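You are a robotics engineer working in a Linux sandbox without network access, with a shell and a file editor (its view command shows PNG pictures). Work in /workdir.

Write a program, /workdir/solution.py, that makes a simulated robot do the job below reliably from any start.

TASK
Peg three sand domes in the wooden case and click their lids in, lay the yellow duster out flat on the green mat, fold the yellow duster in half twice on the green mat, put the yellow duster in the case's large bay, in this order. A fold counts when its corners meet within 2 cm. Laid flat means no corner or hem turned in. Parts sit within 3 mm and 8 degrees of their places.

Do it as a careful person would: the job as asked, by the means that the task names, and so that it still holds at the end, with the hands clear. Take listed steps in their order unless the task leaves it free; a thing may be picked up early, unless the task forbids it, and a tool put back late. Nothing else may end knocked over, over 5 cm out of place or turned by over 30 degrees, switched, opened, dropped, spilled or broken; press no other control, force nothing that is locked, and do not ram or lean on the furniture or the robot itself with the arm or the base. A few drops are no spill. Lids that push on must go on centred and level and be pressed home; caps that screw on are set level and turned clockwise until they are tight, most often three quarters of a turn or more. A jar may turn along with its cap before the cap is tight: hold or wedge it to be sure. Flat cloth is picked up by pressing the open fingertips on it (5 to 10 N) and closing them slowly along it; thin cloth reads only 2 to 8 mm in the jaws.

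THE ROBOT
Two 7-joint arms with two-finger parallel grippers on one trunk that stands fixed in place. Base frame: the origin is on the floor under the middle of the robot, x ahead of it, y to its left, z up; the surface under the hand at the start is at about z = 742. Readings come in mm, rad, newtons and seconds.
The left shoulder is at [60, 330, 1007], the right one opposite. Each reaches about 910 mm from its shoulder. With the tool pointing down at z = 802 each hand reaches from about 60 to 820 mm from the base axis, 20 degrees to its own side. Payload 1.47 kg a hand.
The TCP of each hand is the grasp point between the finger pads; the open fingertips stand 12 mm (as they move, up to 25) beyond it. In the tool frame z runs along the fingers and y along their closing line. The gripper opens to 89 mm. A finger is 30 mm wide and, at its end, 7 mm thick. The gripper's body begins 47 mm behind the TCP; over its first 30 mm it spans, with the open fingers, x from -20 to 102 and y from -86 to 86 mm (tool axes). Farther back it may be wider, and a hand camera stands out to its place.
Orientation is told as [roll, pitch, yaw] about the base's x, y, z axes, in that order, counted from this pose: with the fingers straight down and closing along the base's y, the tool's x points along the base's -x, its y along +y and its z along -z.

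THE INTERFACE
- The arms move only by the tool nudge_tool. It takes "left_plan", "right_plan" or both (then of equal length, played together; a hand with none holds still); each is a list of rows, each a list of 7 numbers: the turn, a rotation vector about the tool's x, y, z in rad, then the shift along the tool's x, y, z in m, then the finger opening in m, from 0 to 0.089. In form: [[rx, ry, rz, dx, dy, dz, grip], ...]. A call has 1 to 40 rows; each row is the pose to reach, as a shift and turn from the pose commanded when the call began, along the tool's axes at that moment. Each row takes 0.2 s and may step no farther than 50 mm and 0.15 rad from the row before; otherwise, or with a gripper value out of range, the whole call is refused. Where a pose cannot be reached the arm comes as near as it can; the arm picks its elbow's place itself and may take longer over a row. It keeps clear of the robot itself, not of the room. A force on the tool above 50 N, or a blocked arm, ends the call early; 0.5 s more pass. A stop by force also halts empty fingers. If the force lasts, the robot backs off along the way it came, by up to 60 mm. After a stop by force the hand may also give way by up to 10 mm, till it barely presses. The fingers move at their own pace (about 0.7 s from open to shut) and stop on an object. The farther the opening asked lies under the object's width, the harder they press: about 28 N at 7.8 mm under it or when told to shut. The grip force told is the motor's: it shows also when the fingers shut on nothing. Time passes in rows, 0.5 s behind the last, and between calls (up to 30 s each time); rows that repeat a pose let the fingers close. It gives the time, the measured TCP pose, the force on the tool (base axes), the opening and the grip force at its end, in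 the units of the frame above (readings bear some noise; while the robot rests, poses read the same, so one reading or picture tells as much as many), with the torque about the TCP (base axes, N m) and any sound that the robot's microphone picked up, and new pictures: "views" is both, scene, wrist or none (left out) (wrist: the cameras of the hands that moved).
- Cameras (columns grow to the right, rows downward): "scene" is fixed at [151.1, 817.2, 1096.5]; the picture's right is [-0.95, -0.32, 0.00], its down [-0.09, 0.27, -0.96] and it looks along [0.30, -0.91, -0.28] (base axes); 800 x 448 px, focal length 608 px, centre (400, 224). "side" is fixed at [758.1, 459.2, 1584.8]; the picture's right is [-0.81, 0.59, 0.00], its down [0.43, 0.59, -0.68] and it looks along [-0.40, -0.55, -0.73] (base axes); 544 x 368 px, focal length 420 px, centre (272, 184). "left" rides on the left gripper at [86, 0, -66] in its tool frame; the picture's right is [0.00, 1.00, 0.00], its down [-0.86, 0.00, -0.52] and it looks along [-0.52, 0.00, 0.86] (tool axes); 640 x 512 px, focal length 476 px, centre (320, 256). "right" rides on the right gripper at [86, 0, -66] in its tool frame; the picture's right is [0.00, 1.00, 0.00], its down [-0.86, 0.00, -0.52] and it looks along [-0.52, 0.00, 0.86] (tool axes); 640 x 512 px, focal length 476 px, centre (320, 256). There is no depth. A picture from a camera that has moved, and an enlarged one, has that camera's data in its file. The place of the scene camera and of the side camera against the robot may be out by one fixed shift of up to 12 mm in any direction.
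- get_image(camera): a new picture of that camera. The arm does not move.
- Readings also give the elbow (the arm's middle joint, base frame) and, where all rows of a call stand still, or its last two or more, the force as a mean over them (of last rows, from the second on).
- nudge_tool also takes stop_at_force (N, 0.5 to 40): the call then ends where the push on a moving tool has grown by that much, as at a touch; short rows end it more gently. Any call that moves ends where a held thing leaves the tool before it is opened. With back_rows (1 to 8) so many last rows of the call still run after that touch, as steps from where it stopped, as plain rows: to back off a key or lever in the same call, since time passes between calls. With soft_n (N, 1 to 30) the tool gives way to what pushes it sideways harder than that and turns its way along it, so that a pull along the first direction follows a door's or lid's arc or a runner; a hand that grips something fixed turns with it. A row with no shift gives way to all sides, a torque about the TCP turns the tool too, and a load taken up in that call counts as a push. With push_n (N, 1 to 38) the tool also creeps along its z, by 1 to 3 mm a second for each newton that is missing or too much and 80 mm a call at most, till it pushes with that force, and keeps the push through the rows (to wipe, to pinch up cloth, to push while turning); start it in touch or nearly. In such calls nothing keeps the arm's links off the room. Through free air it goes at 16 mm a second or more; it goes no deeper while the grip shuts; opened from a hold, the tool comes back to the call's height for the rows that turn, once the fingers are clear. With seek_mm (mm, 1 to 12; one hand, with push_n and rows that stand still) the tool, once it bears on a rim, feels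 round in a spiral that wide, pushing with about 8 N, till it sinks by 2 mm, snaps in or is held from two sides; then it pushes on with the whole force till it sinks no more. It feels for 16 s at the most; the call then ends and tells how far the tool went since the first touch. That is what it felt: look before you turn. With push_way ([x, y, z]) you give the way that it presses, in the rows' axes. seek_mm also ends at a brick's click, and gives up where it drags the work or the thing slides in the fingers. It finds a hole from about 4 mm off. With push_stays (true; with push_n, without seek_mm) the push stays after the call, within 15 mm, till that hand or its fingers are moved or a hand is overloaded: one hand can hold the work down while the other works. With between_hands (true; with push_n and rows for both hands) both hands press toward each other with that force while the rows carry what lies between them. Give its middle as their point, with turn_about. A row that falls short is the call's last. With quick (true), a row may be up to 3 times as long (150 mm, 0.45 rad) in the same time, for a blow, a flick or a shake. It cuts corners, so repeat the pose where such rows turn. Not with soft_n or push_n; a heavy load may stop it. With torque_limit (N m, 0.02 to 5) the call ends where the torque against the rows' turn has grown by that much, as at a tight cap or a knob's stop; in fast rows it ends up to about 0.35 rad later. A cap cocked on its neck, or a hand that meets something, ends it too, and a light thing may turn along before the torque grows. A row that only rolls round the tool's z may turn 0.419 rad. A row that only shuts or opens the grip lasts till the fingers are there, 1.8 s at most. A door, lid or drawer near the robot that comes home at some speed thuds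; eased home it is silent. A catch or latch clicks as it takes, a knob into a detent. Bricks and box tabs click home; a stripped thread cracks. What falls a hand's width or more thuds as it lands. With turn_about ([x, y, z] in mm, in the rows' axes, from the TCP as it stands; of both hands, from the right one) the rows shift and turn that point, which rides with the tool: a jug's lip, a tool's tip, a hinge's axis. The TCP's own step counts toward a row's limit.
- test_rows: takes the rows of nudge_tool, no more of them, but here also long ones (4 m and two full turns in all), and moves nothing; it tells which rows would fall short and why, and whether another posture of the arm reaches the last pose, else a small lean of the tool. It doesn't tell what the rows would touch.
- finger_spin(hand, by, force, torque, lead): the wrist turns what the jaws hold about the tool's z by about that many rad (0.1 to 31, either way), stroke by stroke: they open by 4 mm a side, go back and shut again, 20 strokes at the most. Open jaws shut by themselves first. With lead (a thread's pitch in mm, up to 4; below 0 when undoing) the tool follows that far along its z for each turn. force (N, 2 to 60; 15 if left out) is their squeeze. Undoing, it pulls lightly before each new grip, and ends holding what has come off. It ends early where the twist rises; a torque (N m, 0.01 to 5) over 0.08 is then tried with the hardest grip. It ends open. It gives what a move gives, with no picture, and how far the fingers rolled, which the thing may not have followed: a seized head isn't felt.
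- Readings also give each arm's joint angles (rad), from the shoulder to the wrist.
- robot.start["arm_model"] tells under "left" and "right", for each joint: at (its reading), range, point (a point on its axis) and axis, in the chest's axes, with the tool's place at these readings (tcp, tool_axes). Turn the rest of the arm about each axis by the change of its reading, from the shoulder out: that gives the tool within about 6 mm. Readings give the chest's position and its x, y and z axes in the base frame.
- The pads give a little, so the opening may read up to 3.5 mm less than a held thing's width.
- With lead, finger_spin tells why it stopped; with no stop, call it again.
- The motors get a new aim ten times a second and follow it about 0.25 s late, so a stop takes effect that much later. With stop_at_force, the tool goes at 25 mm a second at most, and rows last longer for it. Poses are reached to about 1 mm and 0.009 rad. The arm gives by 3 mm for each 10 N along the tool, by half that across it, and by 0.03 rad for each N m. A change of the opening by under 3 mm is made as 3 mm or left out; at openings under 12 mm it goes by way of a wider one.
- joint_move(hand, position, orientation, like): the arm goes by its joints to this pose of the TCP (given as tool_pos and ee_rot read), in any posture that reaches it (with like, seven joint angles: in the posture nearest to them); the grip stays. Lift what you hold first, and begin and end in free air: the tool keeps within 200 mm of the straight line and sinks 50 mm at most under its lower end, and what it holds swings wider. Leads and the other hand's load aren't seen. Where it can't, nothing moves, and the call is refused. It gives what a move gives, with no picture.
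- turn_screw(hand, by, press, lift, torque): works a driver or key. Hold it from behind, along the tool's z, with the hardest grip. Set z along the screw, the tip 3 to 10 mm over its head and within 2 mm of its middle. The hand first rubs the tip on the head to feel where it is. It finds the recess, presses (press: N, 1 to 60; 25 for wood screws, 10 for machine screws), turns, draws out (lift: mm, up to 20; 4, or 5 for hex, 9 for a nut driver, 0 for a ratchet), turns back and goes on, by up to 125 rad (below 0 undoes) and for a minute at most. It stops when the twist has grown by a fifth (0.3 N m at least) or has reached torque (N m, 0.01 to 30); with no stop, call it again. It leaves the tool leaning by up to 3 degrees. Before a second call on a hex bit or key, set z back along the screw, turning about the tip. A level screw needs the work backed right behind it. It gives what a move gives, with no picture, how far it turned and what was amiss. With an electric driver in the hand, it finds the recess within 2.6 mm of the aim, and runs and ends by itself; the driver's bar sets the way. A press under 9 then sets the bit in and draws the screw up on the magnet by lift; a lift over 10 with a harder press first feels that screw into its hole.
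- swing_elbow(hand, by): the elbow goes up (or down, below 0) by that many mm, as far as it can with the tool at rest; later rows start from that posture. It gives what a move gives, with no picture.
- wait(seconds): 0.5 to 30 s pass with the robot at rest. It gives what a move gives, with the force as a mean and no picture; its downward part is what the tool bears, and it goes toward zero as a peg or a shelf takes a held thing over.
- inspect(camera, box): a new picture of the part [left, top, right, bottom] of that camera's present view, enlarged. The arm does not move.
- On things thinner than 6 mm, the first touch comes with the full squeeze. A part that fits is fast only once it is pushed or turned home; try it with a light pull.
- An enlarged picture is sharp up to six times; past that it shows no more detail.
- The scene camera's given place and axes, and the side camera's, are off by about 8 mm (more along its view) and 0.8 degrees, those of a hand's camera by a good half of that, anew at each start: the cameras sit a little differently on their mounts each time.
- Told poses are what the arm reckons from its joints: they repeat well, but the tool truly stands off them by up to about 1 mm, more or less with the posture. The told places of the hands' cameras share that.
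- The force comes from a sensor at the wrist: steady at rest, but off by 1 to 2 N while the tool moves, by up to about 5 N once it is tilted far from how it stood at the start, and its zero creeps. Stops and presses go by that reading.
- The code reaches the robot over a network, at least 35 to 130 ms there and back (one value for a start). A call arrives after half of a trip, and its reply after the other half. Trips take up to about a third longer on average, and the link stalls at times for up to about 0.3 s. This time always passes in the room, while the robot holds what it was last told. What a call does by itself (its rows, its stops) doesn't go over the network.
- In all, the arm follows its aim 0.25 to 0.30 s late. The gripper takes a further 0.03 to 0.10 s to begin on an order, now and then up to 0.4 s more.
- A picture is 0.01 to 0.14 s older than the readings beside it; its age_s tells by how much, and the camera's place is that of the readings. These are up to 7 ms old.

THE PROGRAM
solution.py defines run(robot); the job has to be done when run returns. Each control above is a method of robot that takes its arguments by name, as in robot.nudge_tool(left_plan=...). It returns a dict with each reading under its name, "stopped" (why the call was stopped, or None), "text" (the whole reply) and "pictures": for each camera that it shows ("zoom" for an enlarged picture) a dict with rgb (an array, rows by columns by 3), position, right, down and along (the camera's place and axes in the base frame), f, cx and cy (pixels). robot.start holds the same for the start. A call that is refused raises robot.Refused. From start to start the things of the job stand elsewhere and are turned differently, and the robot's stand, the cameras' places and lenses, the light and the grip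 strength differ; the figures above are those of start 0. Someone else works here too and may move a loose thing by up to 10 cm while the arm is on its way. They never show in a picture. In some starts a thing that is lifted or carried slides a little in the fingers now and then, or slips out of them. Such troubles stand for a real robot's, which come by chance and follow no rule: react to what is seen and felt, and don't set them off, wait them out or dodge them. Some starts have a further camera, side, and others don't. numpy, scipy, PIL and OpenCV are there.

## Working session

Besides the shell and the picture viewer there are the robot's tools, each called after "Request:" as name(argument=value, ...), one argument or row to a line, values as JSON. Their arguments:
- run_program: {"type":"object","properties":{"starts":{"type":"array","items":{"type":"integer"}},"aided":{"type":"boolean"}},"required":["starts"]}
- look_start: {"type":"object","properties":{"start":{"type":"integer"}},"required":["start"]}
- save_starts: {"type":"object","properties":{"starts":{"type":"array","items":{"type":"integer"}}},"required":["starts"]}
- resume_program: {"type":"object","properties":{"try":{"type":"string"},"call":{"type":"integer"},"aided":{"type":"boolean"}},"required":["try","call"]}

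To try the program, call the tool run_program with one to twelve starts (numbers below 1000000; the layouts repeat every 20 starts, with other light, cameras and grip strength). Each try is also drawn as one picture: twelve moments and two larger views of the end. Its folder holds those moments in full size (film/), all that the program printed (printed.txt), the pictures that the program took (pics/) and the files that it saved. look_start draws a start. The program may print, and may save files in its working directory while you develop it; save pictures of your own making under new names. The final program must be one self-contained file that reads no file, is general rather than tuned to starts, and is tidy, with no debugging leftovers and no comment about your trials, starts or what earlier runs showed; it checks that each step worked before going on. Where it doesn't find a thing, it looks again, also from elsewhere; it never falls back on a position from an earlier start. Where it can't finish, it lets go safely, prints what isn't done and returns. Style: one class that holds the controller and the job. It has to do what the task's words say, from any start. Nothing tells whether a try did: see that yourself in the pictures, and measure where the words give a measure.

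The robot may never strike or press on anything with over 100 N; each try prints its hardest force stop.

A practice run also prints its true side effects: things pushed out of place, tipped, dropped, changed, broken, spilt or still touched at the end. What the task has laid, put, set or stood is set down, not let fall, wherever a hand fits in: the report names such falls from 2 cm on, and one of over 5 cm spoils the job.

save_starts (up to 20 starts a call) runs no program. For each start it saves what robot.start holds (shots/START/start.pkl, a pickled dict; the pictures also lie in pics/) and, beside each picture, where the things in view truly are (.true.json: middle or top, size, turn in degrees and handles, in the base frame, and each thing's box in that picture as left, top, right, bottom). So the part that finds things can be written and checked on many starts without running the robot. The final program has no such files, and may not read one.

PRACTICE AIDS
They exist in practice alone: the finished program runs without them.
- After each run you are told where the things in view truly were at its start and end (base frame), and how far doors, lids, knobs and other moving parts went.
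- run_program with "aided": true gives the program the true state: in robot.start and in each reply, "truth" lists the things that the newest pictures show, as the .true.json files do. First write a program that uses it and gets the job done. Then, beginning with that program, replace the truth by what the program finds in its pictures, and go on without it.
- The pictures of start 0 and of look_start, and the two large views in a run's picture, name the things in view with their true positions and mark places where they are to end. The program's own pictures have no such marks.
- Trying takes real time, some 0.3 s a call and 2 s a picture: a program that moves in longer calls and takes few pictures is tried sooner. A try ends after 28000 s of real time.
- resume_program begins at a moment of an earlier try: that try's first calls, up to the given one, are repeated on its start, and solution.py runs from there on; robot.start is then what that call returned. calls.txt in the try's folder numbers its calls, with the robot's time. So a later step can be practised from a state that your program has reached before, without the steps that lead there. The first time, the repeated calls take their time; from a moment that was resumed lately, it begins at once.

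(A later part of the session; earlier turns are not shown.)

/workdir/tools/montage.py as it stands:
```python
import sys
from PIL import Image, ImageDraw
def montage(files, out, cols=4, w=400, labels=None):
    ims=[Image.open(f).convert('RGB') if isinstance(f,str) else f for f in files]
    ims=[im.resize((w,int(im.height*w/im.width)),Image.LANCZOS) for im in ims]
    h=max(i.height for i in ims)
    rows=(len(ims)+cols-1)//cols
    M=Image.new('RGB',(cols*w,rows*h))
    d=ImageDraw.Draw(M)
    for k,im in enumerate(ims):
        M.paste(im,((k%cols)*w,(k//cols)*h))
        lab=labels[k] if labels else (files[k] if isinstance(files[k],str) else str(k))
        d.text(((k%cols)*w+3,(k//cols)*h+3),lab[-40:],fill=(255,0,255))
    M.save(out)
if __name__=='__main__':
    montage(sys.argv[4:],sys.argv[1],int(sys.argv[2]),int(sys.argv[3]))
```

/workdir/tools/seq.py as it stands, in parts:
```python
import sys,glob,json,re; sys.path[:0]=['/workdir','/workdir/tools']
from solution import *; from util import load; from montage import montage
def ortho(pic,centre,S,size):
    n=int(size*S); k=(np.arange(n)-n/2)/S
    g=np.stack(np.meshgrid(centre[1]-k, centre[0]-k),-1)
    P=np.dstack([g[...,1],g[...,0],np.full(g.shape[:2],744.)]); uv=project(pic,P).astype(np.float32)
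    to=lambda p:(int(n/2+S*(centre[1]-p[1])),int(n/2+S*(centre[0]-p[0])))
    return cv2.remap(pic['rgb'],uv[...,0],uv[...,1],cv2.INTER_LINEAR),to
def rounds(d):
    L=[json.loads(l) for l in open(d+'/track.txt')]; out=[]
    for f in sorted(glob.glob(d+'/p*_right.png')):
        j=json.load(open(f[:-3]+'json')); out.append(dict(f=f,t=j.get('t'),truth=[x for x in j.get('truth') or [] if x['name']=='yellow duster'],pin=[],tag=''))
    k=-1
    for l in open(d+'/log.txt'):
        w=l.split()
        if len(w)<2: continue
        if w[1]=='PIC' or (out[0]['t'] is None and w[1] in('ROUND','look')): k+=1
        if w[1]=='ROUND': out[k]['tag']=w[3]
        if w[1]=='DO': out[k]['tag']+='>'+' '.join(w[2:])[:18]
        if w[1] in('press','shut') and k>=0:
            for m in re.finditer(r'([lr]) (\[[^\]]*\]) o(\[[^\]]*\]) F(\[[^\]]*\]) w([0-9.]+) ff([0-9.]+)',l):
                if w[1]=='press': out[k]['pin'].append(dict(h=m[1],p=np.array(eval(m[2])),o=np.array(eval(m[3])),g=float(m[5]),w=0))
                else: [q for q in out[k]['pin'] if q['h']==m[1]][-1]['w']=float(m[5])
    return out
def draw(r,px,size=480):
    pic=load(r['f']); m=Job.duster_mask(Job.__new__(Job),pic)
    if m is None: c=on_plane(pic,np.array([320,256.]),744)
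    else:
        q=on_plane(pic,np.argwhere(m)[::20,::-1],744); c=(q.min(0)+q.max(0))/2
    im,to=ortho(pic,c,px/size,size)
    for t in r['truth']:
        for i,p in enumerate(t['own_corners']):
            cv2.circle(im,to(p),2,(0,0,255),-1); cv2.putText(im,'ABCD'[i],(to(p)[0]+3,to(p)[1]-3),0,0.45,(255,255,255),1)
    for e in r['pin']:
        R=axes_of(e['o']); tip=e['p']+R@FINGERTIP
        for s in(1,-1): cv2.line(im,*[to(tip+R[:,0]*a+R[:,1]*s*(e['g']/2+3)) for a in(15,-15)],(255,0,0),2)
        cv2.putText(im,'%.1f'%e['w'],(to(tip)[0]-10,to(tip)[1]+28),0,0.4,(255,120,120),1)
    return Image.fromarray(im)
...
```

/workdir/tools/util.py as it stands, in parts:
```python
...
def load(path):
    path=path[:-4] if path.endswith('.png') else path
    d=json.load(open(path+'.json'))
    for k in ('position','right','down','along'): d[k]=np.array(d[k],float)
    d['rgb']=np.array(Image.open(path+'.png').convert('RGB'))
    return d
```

```bash
cd /workdir && python3 tools/montage.py tmp/a.png 4 470 $(ls runs/043_start50/p*{pinched,smoothed,astride}*.png | head -n 12)
```

```text
(no output)
```

View /workdir/tmp/a.png

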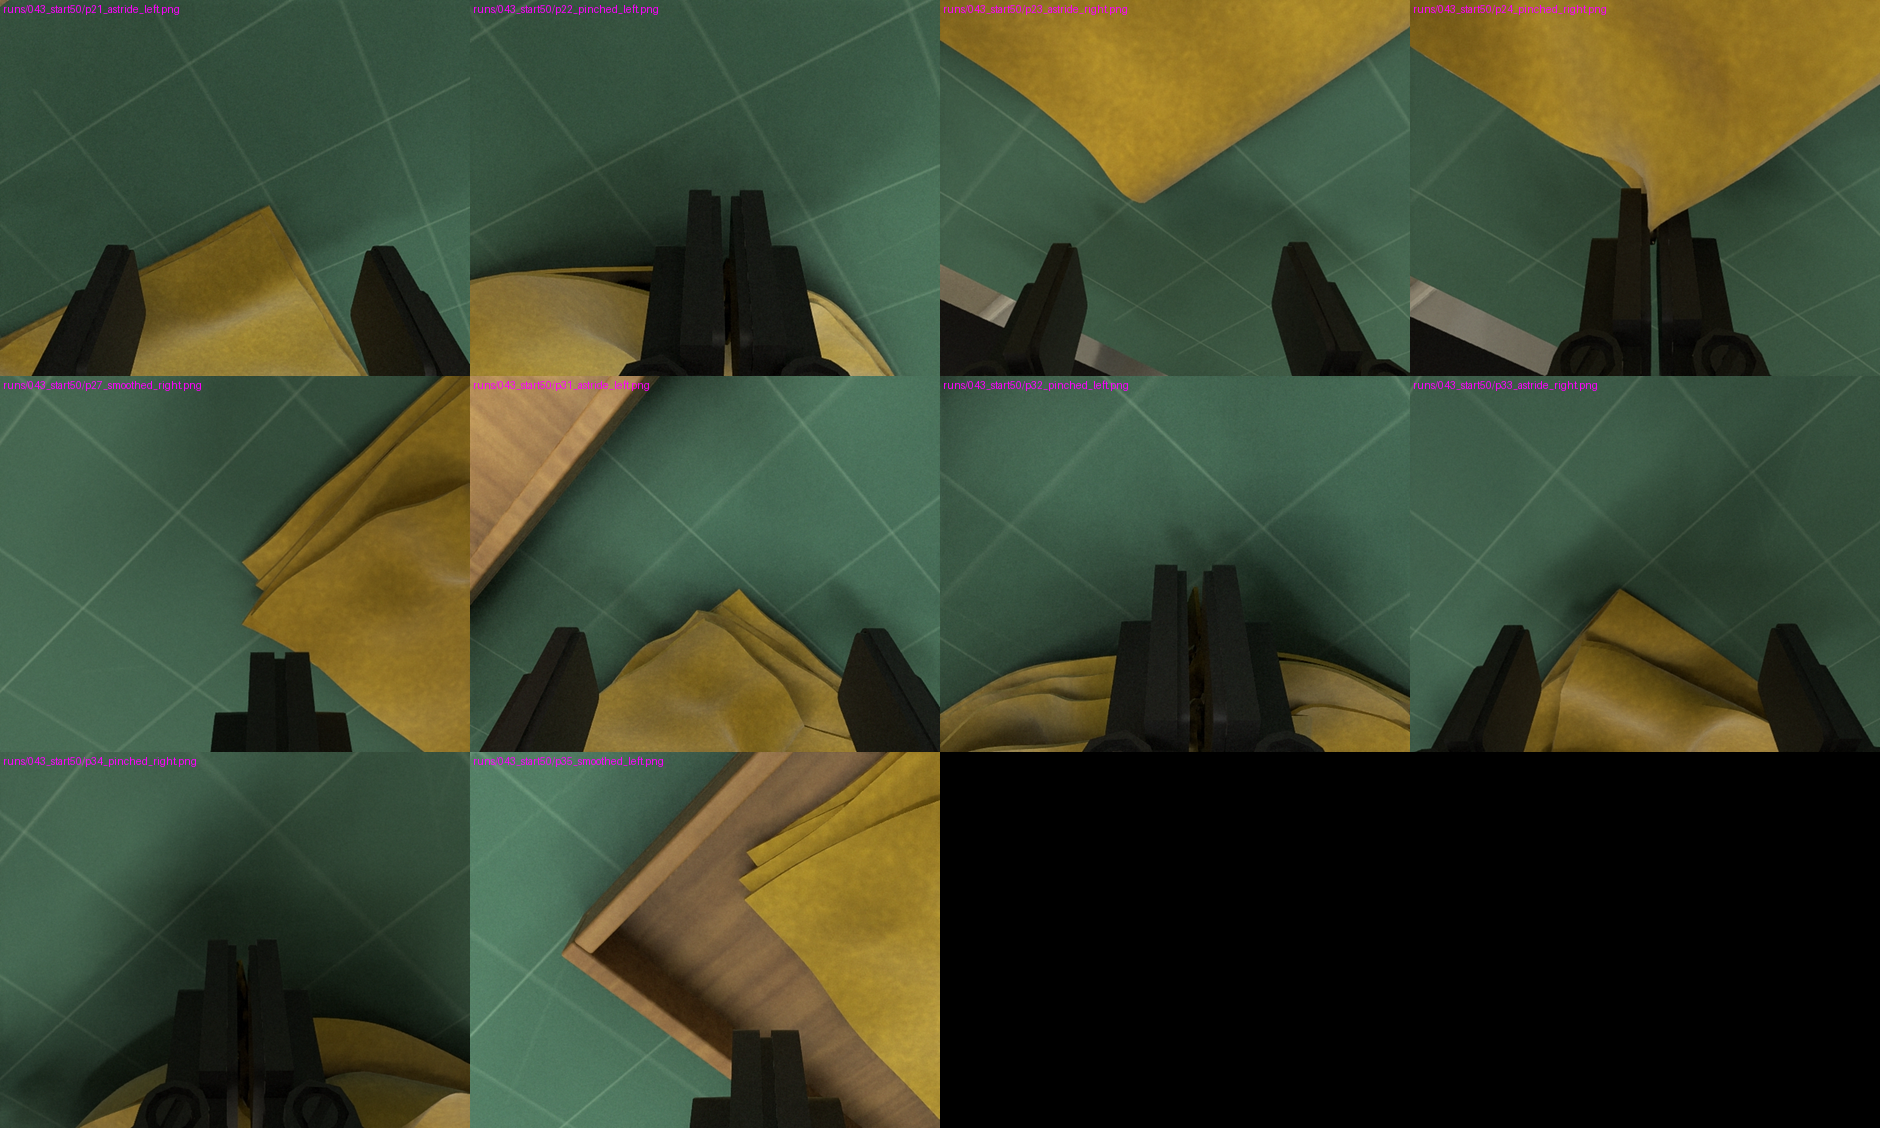

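```bash
cd /workdir && for r in 016 017 018 019 022 023 024 025 026 027 028 029 030 031 032 033 034 035; do for d in $(ls -d runs/${r}_* | head -n 1); do echo "== $d"; grep -A2 -E "def (second_fold|first_fold|fold[a-z_]*)\(" $d/solution.py | grep '"""' | cut -c1-170; grep -E "TRUE corners|GAPS" $d/log.txt | tail -n 2 | cut -c1-170; done; done 2>/dev/null
```

```text
== runs/016_start0
        """Lays the halved duster aslant, so that its short middle line lies across both arms' reach."""
== runs/017_start0
        """Lays the halved duster aslant, so that its short middle line lies across both arms' reach."""
== runs/018_start0
        """Lays the halved duster aslant, so that its short middle line lies across both arms' reach."""
== runs/019_start0
        """Lays the halved duster aslant, so that its short middle line lies across both arms' reach."""
== runs/022_start33
        """Lays the halved duster aslant, so that its short middle line lies across both arms' reach."""
 125.8   TRUE corners [[688, -514, 743], [376, -509, 746], [376, -180, 748], [687, -178, 744]] open 1.0 top 751.0 dist [312, 329, 311, 336, 457, 454]
 156.4   TRUE corners [[650, -511, 743], [642, -503, 745], [645, -181, 747], [651, -175, 744]] open 0.52 top 758.0 dist [11, 322, 9, 336, 330, 328]
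== runs/023_start33
        """Folds the side that faces this way onto the opposite one, which it first draws nearer as far as need be."""
 202.9 GAPS fold2 [[37, -56, 1], [-119, 97, 15], [47, -19, 13], [34, -23, 5]] near [33.0, 195.0, 16.0, 16.0] max 219
 235.7 GAPS bay [[24, -76, 34], [-2, 134, 7], [-76, 2, 27], [54, -59, 38]] near [35.0, 153.0, 126.0, 35.0] max 213
== runs/024_start33
        """Folds the side that faces this way onto the opposite one, which it first draws nearer as far as need be."""
 242.4   TRUE corners [[677, -511, 749], [678, -503, 752], [710, -207, 744], [686, -181, 744]] open 0.49 top 767.0 dist [8, 297, 35, 330, 305, 322]
== runs/025_start33
        """Folds the side that faces this way onto the opposite one, aiming at the corners that the hands see there."""
 166.8   TRUE corners [[699, -317, 743], [386, -315, 743], [392, -290, 763], [693, -280, 755]] open 0.45 top 765.0 dist [313, 32, 301, 39, 308, 309]
 166.8 GAPS fold1 [[156, -16, 1], [-156, -14, 1], [-150, 10, 21], [150, 20, 13]] near [39.0, 33.0, 33.0, 39.0] max 313
== runs/026_start33
        """Hangs the duster by one hem, lays its lower half out from origin on and brings that hem back over it,
        aiming at the corners that the hands see there."""
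 212.2 GAPS fold2 [[-54, -61, 1], [48, -70, 16], [-2, 65, 3], [7, 66, 1]] near [103.0, 103.0, 9.0, 9.0] max 145
 247.2 GAPS bay [[-10, -55, 16], [76, -75, 26], [-22, 86, 7], [-45, 43, 9]] near [89.0, 89.0, 49.0, 49.0] max 189
== runs/027_start33
        """Hangs the duster by one hem, lays its lower half out from origin on and brings that hem back over it,
        aiming at the corners that the hands see there."""
== runs/028_start33
        """Hangs the duster by one hem, lays its lower half out from origin on and brings that hem back over it,
        aiming at the corners that the hands see there."""
 161.6   TRUE corners [[648, -181, 748], [333, -195, 743], [340, -253, 745], [645, -204, 745]] open 0.51 top 774.0 dist [315, 58, 308, 23, 316, 312]
 161.6 GAPS fold1 [[156, 27, 6], [-158, 13, 1], [-152, -45, 3], [154, 4, 3]] near [23.0, 58.0, 58.0, 23.0] max 316
== runs/029_start33
        """Hangs the duster by one hem, lays its lower half out from origin on and brings that hem back over it,
        aiming at the corners that the hands see there."""
 125.8   TRUE corners [[688, -514, 743], [376, -509, 746], [376, -180, 748], [687, -178, 744]] open 1.0 top 751.0 dist [312, 329, 311, 336, 457, 454]
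== runs/030_start33
        """Hangs the duster by one hem, lays its lower half out from origin on and brings that hem back over it,
        aiming at the corners that the hands see there."""
 125.9   TRUE corners [[688, -514, 743], [376, -509, 746], [376, -180, 748], [687, -178, 744]] open 1.0 top 751.0 dist [312, 329, 311, 336, 457, 454]
== runs/031_start33
        """Hangs the duster by one hem, lays its lower half out from origin on and brings that hem back over it,
        aiming at the corners that the hands see there."""
 178.3   TRUE corners [[685, -209, 745], [369, -201, 743], [378, -202, 745], [682, -209, 746]] open 0.51 top 754.0 dist [316, 9, 304, 3, 307, 313]
 178.3 GAPS fold1 [[156, -4, 3], [-160, 4, 1], [-150, 3, 3], [154, -4, 4]] near [3.0, 9.0, 9.0, 3.0] max 316
== runs/032_start33
        """Hangs the duster by one hem, lays its lower half out from origin on and brings that hem back over it,
        aiming at the corners that the hands see there."""
 217.3 GAPS fold2 [[-21, -13, 1], [5, 0, 3], [17, 2, 7], [-2, 10, 1]] near [29.0, 12.0, 13.0, 12.0] max 41
 258.8 GAPS bay [[-22, -8, 19], [3, 2, 22], [14, 14, 23], [4, -10, 7]] near [27.0, 16.0, 16.0, 19.0] max 42
== runs/033_start33
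        """Hangs the duster by one hem, lays its lower half out from origin on and brings that hem back over it,
        aiming at the corners that the hands see there."""
 180.1   TRUE corners [[685, -209, 745], [369, -201, 743], [378, -202, 745], [682, -209, 746]] open 0.51 top 754.0 dist [316, 9, 304, 3, 307, 313]
== runs/034_start33
        """Hangs the duster by one hem, lays its lower half out from origin on and brings that hem back over it,
        aiming at the corners that the hands see there."""
== runs/035_start33
        """Lifts the hem that faces this way over onto the opposite one, aiming at the corners that the hands see there.
        The duster is first drawn that way where the crease would lie short of the limit."""
 125.9   TRUE corners [[688, -514, 743], [376, -509, 746], [376, -180, 748], [687, -178, 744]] open 1.0 top 751.0 dist [312, 329, 311, 336, 457, 454]
```

```bash
cd /workdir && for d in runs/0{08,09,10,11,12,13,14,15}_*; do echo "== $d $(grep -A2 -E 'def (second_fold|first_fold|fold[a-z_]*)\(' $d/solution.py | grep '"""' | cut -c1-120| tr '\n' ' ')"; done 2>/dev/null | head -n 14; sed -n '/def first_fold/,/def stow/p' runs/022_start33/solution.py | head -n 70; sed -n '/125.8/,$p' runs/022_start33/log.txt | cut -c1-200 | tail -n 22; cat tools/notes* NOTES* 2>/dev/null | head -n 40
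```

```text
== runs/008_start5         """Lays the halved duster aslant, so that its short middle line lies across both arms' reach.""" 
== runs/009_start0         """Lays the halved duster aslant, so that its short middle line lies across both arms' reach.""" 
== runs/009_start1         """Lays the halved duster aslant, so that its short middle line lies across both arms' reach.""" 
== runs/009_start10         """Lays the halved duster aslant, so that its short middle line lies across both arms' reach.""" 
== runs/009_start14         """Lays the halved duster aslant, so that its short middle line lies across both arms' reach.""" 
== runs/009_start16         """Lays the halved duster aslant, so that its short middle line lies across both arms' reach.""" 
== runs/009_start17         """Lays the halved duster aslant, so that its short middle line lies across both arms' reach.""" 
== runs/009_start3         """Lays the halved duster aslant, so that its short middle line lies across both arms' reach.""" 
== runs/009_start5         """Lays the halved duster aslant, so that its short middle line lies across both arms' reach.""" 
== runs/009_start7         """Lays the halved duster aslant, so that its short middle line lies across both arms' reach.""" 
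== runs/010_start17         """Lays the halved duster aslant, so that its short middle line lies across both arms' reach.""" 
== runs/011_start10         """Lays the halved duster aslant, so that its short middle line lies across both arms' reach.""" 
== runs/012_start10         """Lays the halved duster aslant, so that its short middle line lies across both arms' reach.""" 
== runs/013_start10         """Lays the halved duster aslant, so that its short middle line lies across both arms' reach.""" 
    def first_fold(self, square):
        """Lays the halved duster aslant, so that its short middle line lies across both arms' reach."""
        plans = []
        for x, angle, k in itertools.product((0, 40), (2.3, 2.5, 2.7, 2.9), (0, 1)):
            along, drag = heading(angle), -perp(heading(angle))
            width, length = square.sides[k::2].mean() / 2, square.sides[1 - k::2].mean()
            reach = (length * abs(along) + width * abs(drag)) / 2
            centre = np.array([max(self.mat[0] + 20 + reach[0], self.near_x + 110) + x, self.left_y + 40 - reach[1]])
            astray = np.r_[centre + [15, -15], angle - 0.08]
            after = self.plan_second_fold(placed(np.array([[1, 1], [-1, 1], [-1, -1], [1, -1]]) * [length, width] / 2, astray))
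            plan = self.plan_pair(self.middle_spots(square.corners, k, 19, self.mode['b1']), self.lay(centre + drag * (width / 2 - 20), angle, drag, width))
            if plan:
                plans.append((plan.cost + (after.cost if after else 3 + 3 * (np.pi - angle)), plan))
        if not plans:
            raise Trouble('the first fold is out of reach')
        plan = min(plans, key=lambda p: p[0])[1]
        self.log('first fold', np.round(plan.lay.middle), plan.lay.angle, np.round(sorted(p[0] for p in plans)[:3], 2))  #dbg
        self.lay_by_two(plan)
        return plan.lay

    def plan_second_fold(self, c):
        spots = self.middle_spots(c, int(norm(c[2] - c[1]) > norm(c[1] - c[0])), self.mode['inset'], -self.mode['b2'], 0.15, least=self.mode['least2'], opening=self.mode['open2'])
        middle = np.array([self.near_x + 70, self.left_y - 75])
        return self.plan_pair(spots, self.lay(middle, np.pi / 2 - 0.25, -heading(-0.25), SIDE / 2 - 10, floor=TABLE + 3, lean=0.15))

    def second_fold(self, strip):
        plan = self.plan_second_fold(strip.corners)
        if plan is None:
            raise Trouble('the second fold is out of reach')
        self.lay_by_two(plan)
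        return plan.lay

    def stow(self, square, way):
 125.8   TRUE before [[688, -514, 1], [376, -509, 4], [376, -180, 6], [687, -178, 2]]
 131.4 press l [385.8, -194.2, 767.7] o[-4.71, 0.04, -0.0] F[-1.8, 2.6, 8.7] w30.1 ff0.9 | r [387.0, -488.4, 767.7] o[-4.71, 0.04, 0.0] F[-2.2, 1.1, 9.3] w30.8 ff0.9
 135.0 shut l [394.3, -193.5, 768.0] o[-4.71, 0.05, -0.0] F[0.1, 0.1, 2.3] w2.1 ff19.5 | r [395.0, -487.9, 769.0] o[-4.71, 0.04, 0.0] F[-0.4, 0.4, 0.0] w2.1 ff20.0
 136.1 lifted l [394.8, -192.9, 791.5] o[-4.71, 0.04, 0.0] F[0.0, 0.1, -0.3] w2.1 ff19.4 | r [394.9, -488.1, 794.1] o[-4.71, 0.04, 0.0] F[-0.3, 0.4, -0.1] w2.1 ff19.7
 136.1 PIC p02_scooped_right
 136.1   TRUE scooped [[688, -515, 1], [396, -500, 38], [396, -180, 39], [687, -178, 2]]
 139.2 PIC p05_apex_right
 139.2   TRUE apex [[650, -511, 1], [426, -499, 158], [426, -180, 161], [651, -175, 2]]
 139.2 span 295.0684533499263 far 300.00263669761404
 143.5 PIC p08_near_right
 143.5   TRUE near [[650, -511, 1], [613, -502, 40], [612, -180, 44], [651, -175, 2]]
 146.0 end l [624.0, -189.2, 779.1] o[-4.71, 0.2, -0.25] F[-1.0, -0.3, 0.9] w2.1 ff19.9 | r [627.9, -490.2, 776.3] o[-4.71, 0.0, 0.0] F[-0.6, 0.4, 0.2] w2.1 ff20.0
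 146.0 PIC p11_end_right
 146.0   TRUE end [[650, -511, 1], [628, -502, 20], [627, -179, 24], [651, -175, 2]]
 148.6 PIC p14_open_right
 148.6   TRUE open [[650, -511, 1], [642, -503, 3], [645, -181, 5], [651, -175, 2]]
 151.0 short left 6.7 0.003 ['left hand out of reach, approached as far as the arm can: row 3 (row 3: the arm is stretched; short ']
 151.0 PIC p17_swept_right
 151.0   TRUE swept [[650, -511, 1], [642, -503, 3], [645, -181, 5], [651, -175, 2]]
 156.4 PIC p20_fold1_right
 156.4   TRUE corners [[650, -511, 743], [642, -503, 745], [645, -181, 747], [651, -175, 744]] open 0.52 top 758.0 dist [11, 322, 9, 336, 330, 328]
 156.4 SHAPE fold1 area 52822 ('sides', [158.0, 331.0, 157.0, 336.0], 'wavy', 4, 'blunt', [1.0, 2.0, 1.0, 1.0], 'skew', 1)
```

```bash
cd /workdir && for d in runs/0{04,05,06,07,08,09,10,11,12,13,14,15}_*; do [ -f $d/log.txt ] || continue; n=$(grep -c -E "first fold|fold1|fold2" $d/log.txt); [ $n -gt 0 ] || continue; echo "== $d $(grep -o 'MODE = dict.*' $d/solution.py | cut -c1-150)"; sed -n '/first fold\|FLAT\|flat/,$p' $d/log.txt | grep -E "TRUE corners|GAPS|lifted|MISS|TROUBLE|Trouble" | sed -e 's/ o\[[^]]*\] F\[[^]]*\]//g' -e 's/\.0\b//g' | cut -c1-150 | tail -n 7; done | head -n 120
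```

```text
== runs/011_start10 
== runs/013_start10 
== runs/015_start10 
```

```bash
cd /workdir && for d in runs/011_start10 runs/012_start10 runs/013_start10 runs/014* runs/015_start10; do echo "== $d"; grep -E "TRUE|GAPS|lifted|MISS|TROUBLE|Trouble|first fold" $d/log.txt | sed -e 's/ o\[[^]]*\] F\[[^]]*\]//g' -e 's/\.0\b//g' | cut -c1-150 | tail -n 16; done; ls -d runs/00*; ls runs/015_start10 | grep png | tr '\n' ' '
```

```text
== runs/011_start10
  72   TRUE corners [[649, 39, 753], [354, 21, 743], [365, -309, 748], [675, -288, 743]] open 0.97 top 754 dist [295, 330, 310, 328, 449, 445]
  88.8 lifted l [504.4, 10.2, 792] w2.9 ff3.5 | r [520.2, -286.1, 793] w2.9 ff7.1
  92.5   TRUE corners [[348, -116, 783], [342, -127, 784], [599, -333, 780], [606, -320, 782]] open 0.11 top 937 dist [12, 329, 14, 328, 331, 327]
 102.6   TRUE corners [[370, -83, 743], [372, -86, 747], [632, -290, 749], [632, -282, 744]] open 0.51 top 755 dist [5, 330, 9, 329, 333, 325]
 117.5 lifted l [586.3, -79.2, 791.6] w3.6 ff27.9 | r [507.1, -181.7, 793.2] w2.9 ff4.4
 121.2   TRUE corners [[575, -137, 743], [579, -195, 775], [602, -206, 780], [590, -140, 743]] open 0.08 top 944 dist [66, 25, 76, 15, 82, 64]
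 131.3   TRUE corners [[573, -120, 743], [539, -183, 743], [543, -192, 748], [604, -112, 743]] open 0.29 top 776 dist [71, 11, 100, 32, 78, 96]
 143.4 lifted l [433.4, -29.1, 794.1] w4.3 ff27.5 | r [408.8, -149, 794.3] w3.6 ff28.1
 149.2   TRUE corners [[402, 148, 749], [426, 82, 812], [429, 73, 814], [409, 149, 750]] open 0.08 top 954 dist [94, 9, 101, 7, 102, 92]
 157.6   TRUE corners [[422, 167, 765], [482, 86, 749], [501, 65, 749], [422, 172, 758]] open 0.3 top 781 dist [102, 28, 133, 8, 130, 105]
== runs/012_start10
 104.4   TRUE corners [[370, -83, 743], [372, -86, 747], [632, -290, 749], [632, -282, 744]] open 0.51 top 755 dist [5, 330, 9, 329, 333, 325]
 242.7   TRUE corners [[385, -106, 743], [404, -111, 747], [574, -278, 744], [613, -280, 746]] open 0.47 top 774 dist [20, 238, 39, 286, 255, 268]
== runs/013_start10
 104.4   TRUE corners [[370, -83, 743], [372, -86, 747], [632, -290, 749], [632, -282, 744]] open 0.51 top 755 dist [5, 330, 9, 329, 333, 325]
 117.9 lifted l [585.9, -79.4, 792.6] w6.1 ff20.8 | r [506.8, -180.4, 795.4] w13 ff17.5
 121.7   TRUE corners [[602, -159, 743], [616, -195, 767], [651, -197, 787], [640, -151, 767]] open 0.08 top 939 dist [45, 40, 51, 45, 76, 50]
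 130.7   TRUE corners [[602, -159, 743], [586, -193, 744], [565, -189, 750], [601, -154, 760]] open 0.29 top 771 dist [37, 22, 51, 17, 48, 44]
 158.4 lifted l [503.1, -27.5, 793.9] w4.7 ff28 | r [468.9, -151.8, 795.2] w5.8 ff21.5
 162.7   TRUE corners [[423, 99, 749], [405, 84, 768], [426, 91, 823], [427, 115, 787]] open 0.08 top 940 dist [30, 59, 43, 41, 74, 42]
 172.8   TRUE corners [[419, 100, 749], [420, 88, 749], [485, 83, 749], [467, 112, 749]] open 0.26 top 786 dist [12, 65, 34, 49, 68, 52]
== runs/014_start10
 117.5 lifted r [509.7, -170.5, 795.3] w4.7 ff27.8
 117.5 PIC p03_lifted_right
 137.9 lifted r [425.3, -106.9, 795.7] w3.2 ff27.9
 137.9 PIC p06_lifted_right
 166.1 lifted r [593.4, -234.2, 795.5] w7.6 ff3.1
 166.1 PIC p09_lifted_right
 174.4   TRUE corners [[376, -98, 743], [378, -92, 749], [622, -282, 753], [610, -265, 743]] open 0.49 top 763 dist [8, 309, 23, 287, 307, 289]
== runs/015_start10
 104.4   TRUE corners [[370, -83, 743], [372, -86, 747], [632, -290, 749], [632, -282, 744]] open 0.51 top 755 dist [5, 330, 9, 329, 333, 325]
 114.9 lifted l [587, -78.5, 793.9] w4 ff27.8 | r [506.5, -183, 796.1] w2.5 ff25.8
 114.9 MISS ['right']
 128.3 lifted r [508.5, -179.6, 796.2] w4 ff28.1
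 137.1   TRUE corners [[585, -192, 747], [546, -195, 743], [564, -209, 752], [564, -203, 746]] open 0.27 top 765 dist [39, 24, 8, 23, 27, 19]
 141.2   TRUE corners [[585, -192, 747], [546, -195, 743], [564, -209, 752], [564, -203, 746]] open 0.27 top 765 dist [39, 24, 8, 23, 27, 19]
runs/002_start17
runs/002_start2
runs/003_start0
runs/004_start0
runs/004_start11
runs/004_start16
runs/004_start6
runs/005_start0
runs/005_start10
runs/005_start14
runs/005_start6
runs/006_start0
runs/006_start1
runs/006_start11
runs/006_start14
runs/006_start16
runs/006_start17
runs/006_start3
runs/006_start6
runs/007_start0
runs/007_start1
runs/007_start10
runs/007_start11
runs/007_start14
runs/007_start16
runs/007_start17
runs/007_start19
runs/007_start3
runs/007_start5
runs/007_start6
runs/007_start7
runs/008_start5
runs/009_start0
runs/009_start1
runs/009_start10
runs/009_start14
runs/009_start16
runs/009_start17
runs/009_start3
runs/009_start5
runs/009_start7
film.png p01_fold1_right.png p02_released_left.png p03_released_right.png p04_fold2_right.png p05_again_left.png p06_again_right.png p07_again_scene.png 
```

```bash
cd /workdir && for d in runs/036_start33 runs/038_start33 runs/040_start33; do echo "== $d"; sed -n '/GAPS fold2/,$p' $d/log.txt | grep -E "TRUE|GAPS|lifted|MISS|TROUBLE|Trouble|first fold" | sed -e 's/ o\[[^]]*\] F\[[^]]*\]//g' -e 's/\.0\b//g' | cut -c1-150 | tail -n 16; done; ls runs/038_start33 runs/040_start33| grep png | tr '\n' ' '; python3 tools/montage.py tmp/a.png 4 470 $(ls runs/038_start33/p*leg*.png runs/040_start33/p*leg*.png  runs/038_start33/p*bay*.png  runs/040_start33/p*bay*.png | head -n 12)
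```

```text
== runs/036_start33
 240.2 GAPS fold2 [[-9, -8, 1], [-4, 6, 18], [27, -3, 1], [-15, 4, 7]] near [15, 16, 36, 15] max 43
 240.2 lifted cost 0.01 gap 15 [[-3.22, 0.05, -0.05], [-3.22, -0.05, 0.05]]
 240.2   TRUE before [[687, -258, 1], [692, -244, 18], [723, -253, 1], [681, -246, 7]]
 255.1 lifted l [555.1, -125.8, 790] w2.1 ff21.3
 255.1   TRUE pinched [[683, -254, 1], [688, -238, 19], [721, -252, 1], [678, -242, 8]]
 268 lifted r [535.5, -258.1, 793.4] w0 ff19
 268   TRUE pinched [[681, -254, 1], [685, -238, 21], [715, -254, 1], [675, -242, 8]]
 278.7 lifted r [542.9, -250.4, 791.5] w2.8 ff24.3
 278.7   TRUE pinched [[677, -256, 1], [677, -244, 23], [705, -260, 1], [667, -248, 9]]
 284.2   TRUE leg [[671, -254, 82], [716, -264, 119], [702, -284, 70], [703, -266, 90]]
 287.9   TRUE leg [[602, 4, 83], [648, -8, 120], [631, -26, 72], [632, -8, 92]]
 290.9   TRUE leg [[590, 7, 19], [641, -9, 63], [630, -25, 24], [623, -8, 33]]
 295.1   TRUE leg [[581, 7, 7], [575, -1, 37], [608, -43, 11], [581, -17, 22]]
 295.1   TRUE end [[581, 7, 7], [575, -1, 37], [608, -43, 11], [581, -17, 22]]
 299.7   TRUE open [[582, 6, 7], [576, 0, 35], [609, -42, 11], [581, -16, 22]]
 307 GAPS bay [[-4, 19, 7], [-12, 13, 36], [22, -29, 11], [-6, -3, 22]] near [27, 22, 39, 22] max 59
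== runs/038_start33
 237.6 GAPS fold2 [[3, 3, 2], [-10, -6, 40], [6, 0, 2], [1, 2, 3]] near [2, 39, 4, 2] max 42
 237.6   TRUE before [[679, -206, 2], [666, -215, 40], [682, -209, 2], [677, -207, 3]]
 249.9 lifted r [658.2, -226.9, 787.2] w4.5 ff23.1
 249.9   TRUE pinched [[666, -222, 31], [644, -253, 72], [669, -218, 44], [665, -219, 28]]
 253.7   TRUE leg [[590, -302, 265], [562, -334, 305], [594, -298, 279], [589, -299, 263]]
 258.6   TRUE leg [[501, 81, 269], [457, 146, 291], [505, 77, 284], [504, 81, 267]]
 261.5   TRUE leg [[511, 69, 190], [469, 136, 211], [515, 65, 205], [514, 69, 187]]
 266.3   TRUE leg [[600, -20, 30], [560, -2, 71], [604, -24, 45], [602, -19, 27]]
 266.3   TRUE end [[600, -20, 30], [560, -2, 71], [604, -24, 45], [602, -19, 28]]
 269.1   TRUE open [[605, -19, 15], [558, -6, 69], [607, -27, 30], [602, -19, 18]]
 270.4   TRUE stroked [[605, -19, 15], [558, -6, 69], [607, -27, 30], [602, -19, 18]]
 276.4 GAPS bay [[12, -1, 15], [-35, 12, 69], [14, -9, 31], [9, -1, 18]] near [4, 65, 16, 4] max 73
== runs/040_start33
 269.8   TRUE before [[497, -125, 1], [492, -117, 14], [502, -127, 2], [494, -126, 3]]
 302.4 lifted l [483.1, -141.3, 795.9] w3.5 ff23.6
 302.4   TRUE pinched [[482, -143, 41], [483, -140, 46], [477, -147, 31], [483, -140, 41]]
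 314 lifted r [477.8, -264.2, 791.2] w2.8 ff23.6
 314   TRUE pinched [[483, -140, 43], [483, -137, 47], [477, -146, 33], [483, -138, 42]]
 316   TRUE leg [[471, -145, 74], [472, -141, 77], [465, -154, 67], [471, -144, 72]]
 318.8   TRUE leg [[407, -142, 205], [407, -138, 208], [401, -151, 198], [407, -140, 204]]
 322.5   TRUE leg [[476, 108, 206], [476, 112, 209], [470, 99, 199], [476, 110, 205]]
 325.3   TRUE leg [[506, 108, 131], [506, 112, 134], [500, 99, 124], [506, 109, 130]]
 328.6   TRUE leg [[590, 108, 41], [590, 112, 44], [585, 99, 34], [590, 109, 40]]
 328.6   TRUE end [[590, 108, 41], [590, 112, 44], [584, 99, 34], [590, 109, 40]]
 331.2   TRUE open [[611, 117, 17], [592, 118, 56], [592, 101, 40], [591, 109, 41]]
 333.4   TRUE freed [[613, 118, 16], [604, 128, 29], [601, 124, 10], [604, 121, 12]]
 341.7   TRUE stroked [[616, 120, 7], [605, 133, 9], [612, 127, 8], [614, 121, 8]]
 345.4   TRUE smoothed [[616, 120, 10], [606, 133, 15], [612, 126, 10], [614, 121, 11]]
 347.7 GAPS bay [[4, -5, 10], [-6, 8, 15], [0, 1, 10], [2, -4, 11]] near [2, 10, 5, 2] max 17
film.png p01_flat_right.png p02_astride_left.png p03_pinched_left.png p04_astride_right.png p05_pinched_right.png p06_leg.png p07_leg.png p08_corner_left.png p09_corner_right.png p10_end_left.png p11_end_right.png p12_open_left.png p13_open_right.png p14_stroked_left.png p15_stroked_right.png p16_fold2_right.png p17_zoom2_right.png p18_astride_right.png p19_pinched_right.png p20_leg.png p21_leg.png p22_leg.png p23_leg.png p24_end_right.png p25_open_right.png p26_stroked_right.png p27_bay_left.png film.png p01_fold2_right.png p02_zoom2_right.png p03_slid_right.png p04_astride_left.png p05_pinched_left.png p06_astride_right.png p07_pinched_right.png p08_leg.png p09_leg.png p10_leg.png p11_leg.png p12_leg.png p13_end_left.png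 p14_end_right.png p15_stroked_left.png p16_smoothed_left.png p17_bay_left.png 
```

View /workdir/tmp/a.png

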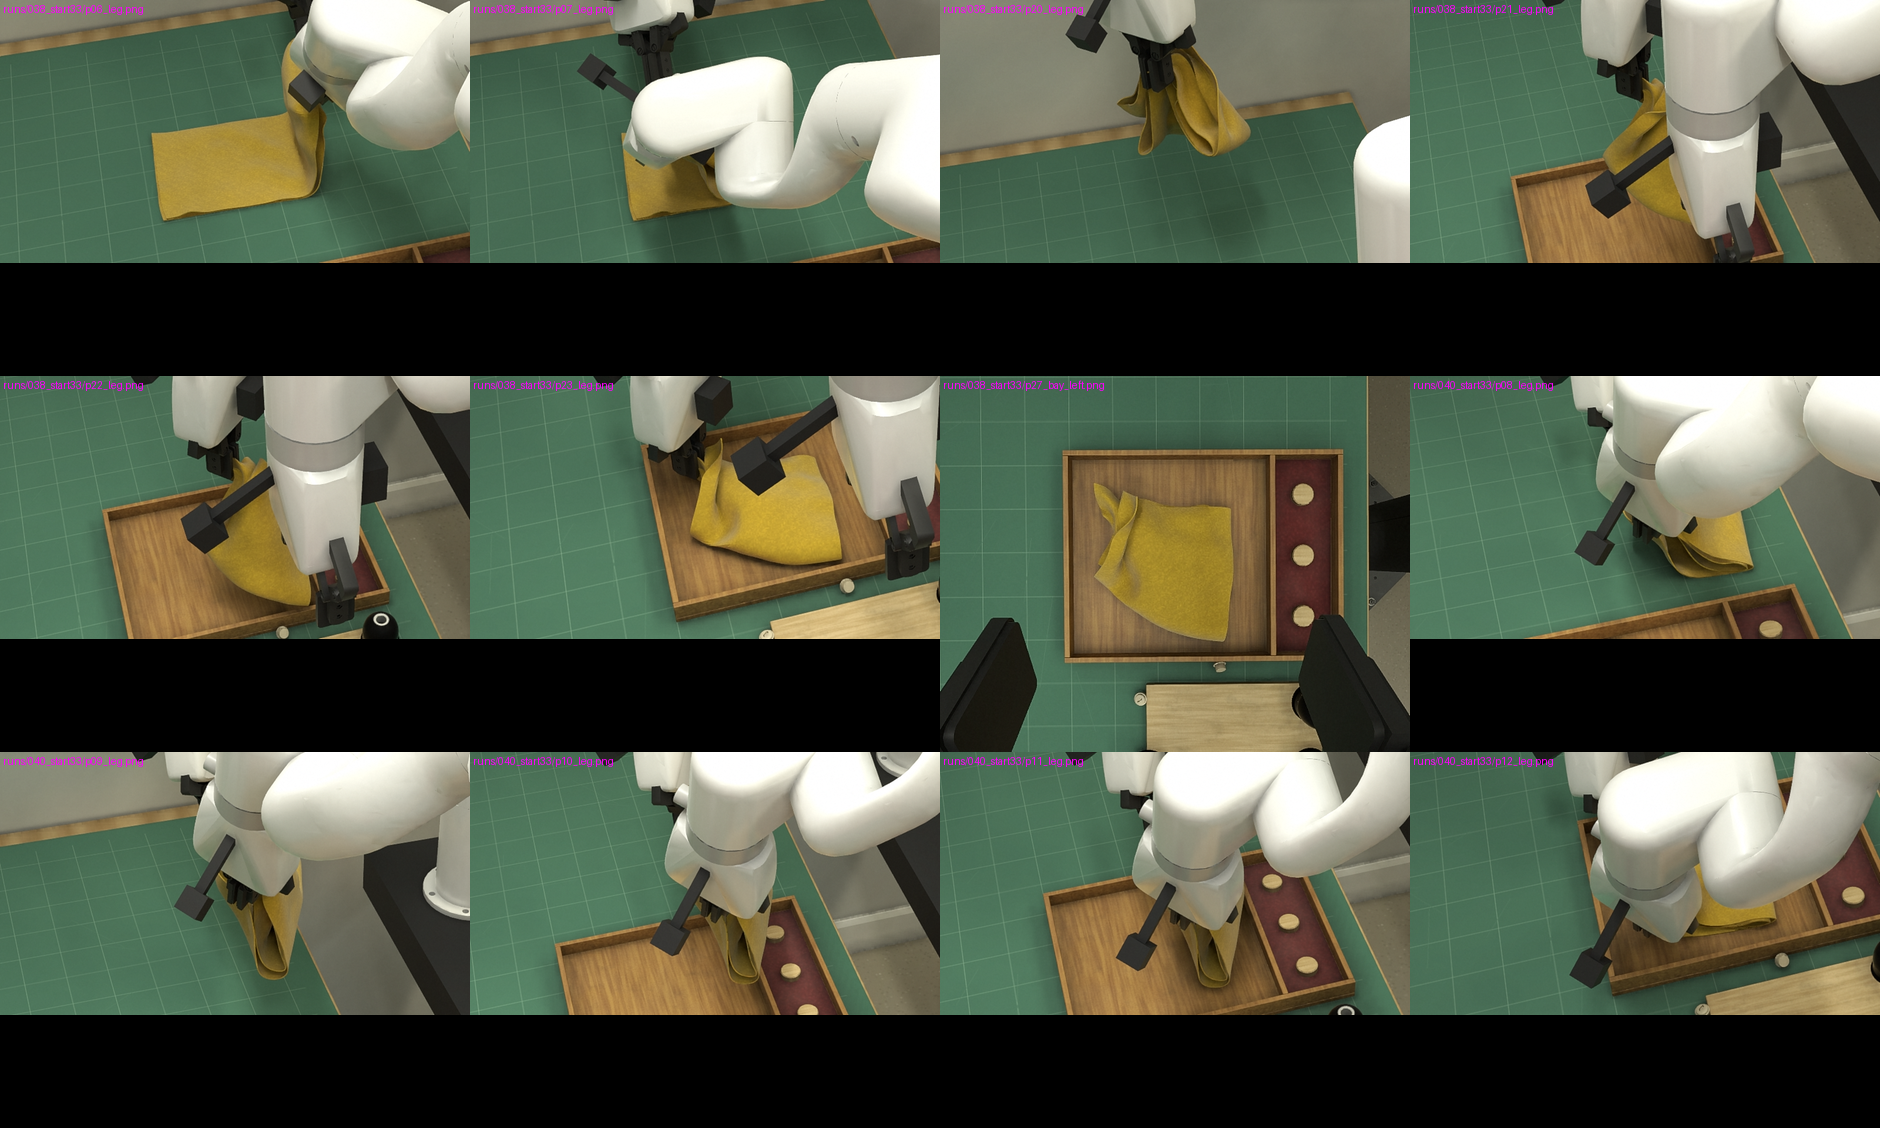

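```bash
cd /workdir && python3 tools/seq.py 7 runs/043_start48:4:18 runs/043_start51:4:18 runs/043_start59:4:11
```

```text
(no output)
```

View /workdir/tmp/a.png

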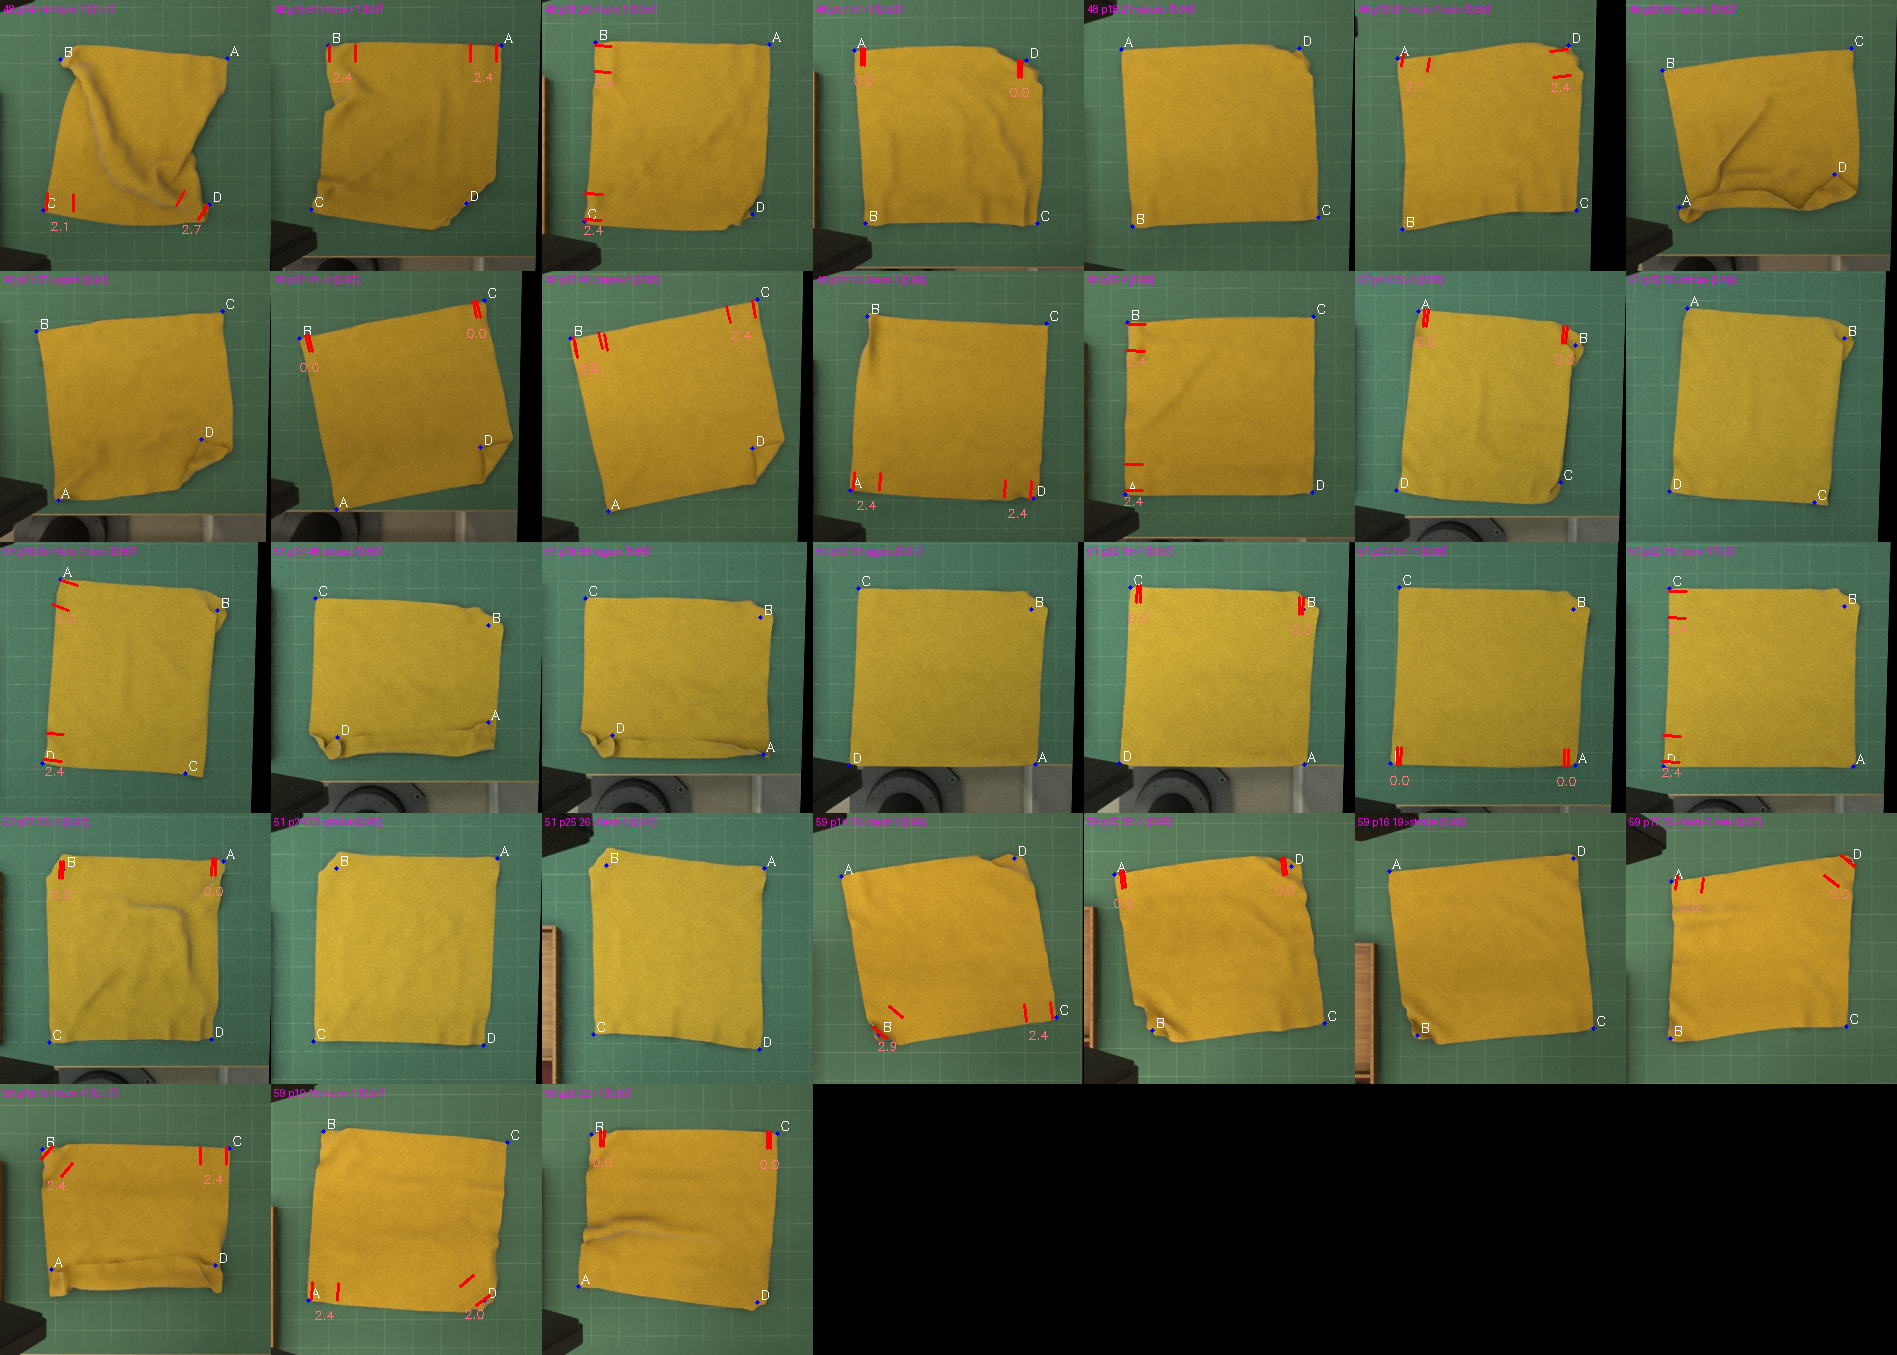

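```bash
cd /workdir && cat > tools/corner.py <<'EOF'
import sys,glob,json; sys.path[:0]=['/workdir','/workdir/tools']
from seq import *
ims=[];labs=[]
for a in sys.argv[1:]:
    d,k,lo,hi=a.split(':')
    for f in sorted(glob.glob('runs/'+d+'/p*_top_right.png'))[int(lo):int(hi)]:
        j=json.load(open(f[:-3]+'json')); t=[x for x in j['truth'] if x['name']=='yellow duster'][0]
        p=np.array(t['own_corners']['ABCD'.index(k)]); im,to=ortho(load(f),p,1.8,150)
        im=np.clip((im.astype(float)-60)*1.6,0,255).astype(np.uint8)
        cv2.circle(im,to(p),2,(0,0,255),-1); ims.append(Image.fromarray(im)); labs.append('%s %s z%d'%(d[-2:],f.split('/')[-1][:3],p[2]-742))
montage(ims,'/workdir/tmp/a.png',7,270,labs)
EOF
python3 tools/corner.py 043_start51:B:2:16 043_start48:D:5:15 043_start46:D:3:10;  grep -E "lifted|DO " runs/043_start51/log.txt | sed -e 's/ o\[[^]]*\] F\[[^]]*\]//g' -e 's/\.0\b//g' | head -n 12
```

```text
  35.1 DO one
  48.6 lifted r [698.1, -212.4, 793.1] w3.2 ff27.6
  64.5 DO ends
  78 lifted l [502.3, -128, 790.6] w2 ff21.7 | r [664.4, -339.3, 795.1] w4.4 ff27.7
 100.2 DO hem+1
 111.9 lifted l [408.7, -2.6, 793.2] w2 ff23.6 | r [561.6, -150.9, 791.3] w2.4 ff22.5
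 130 DO hem-1
 143.9 lifted l [448.8, -60.7, 792] w2.4 ff26.5 | r [473.4, -265.1, 792.5] w3.2 ff27.6
 172.3 DO 1
 197.1 DO stroke
 202.8 DO hem-1 over
 214.7 lifted l [498, -39, 792.5] w2.4 ff27.9 | r [727.7, -57.2, 791.3] w2 ff23.1
```

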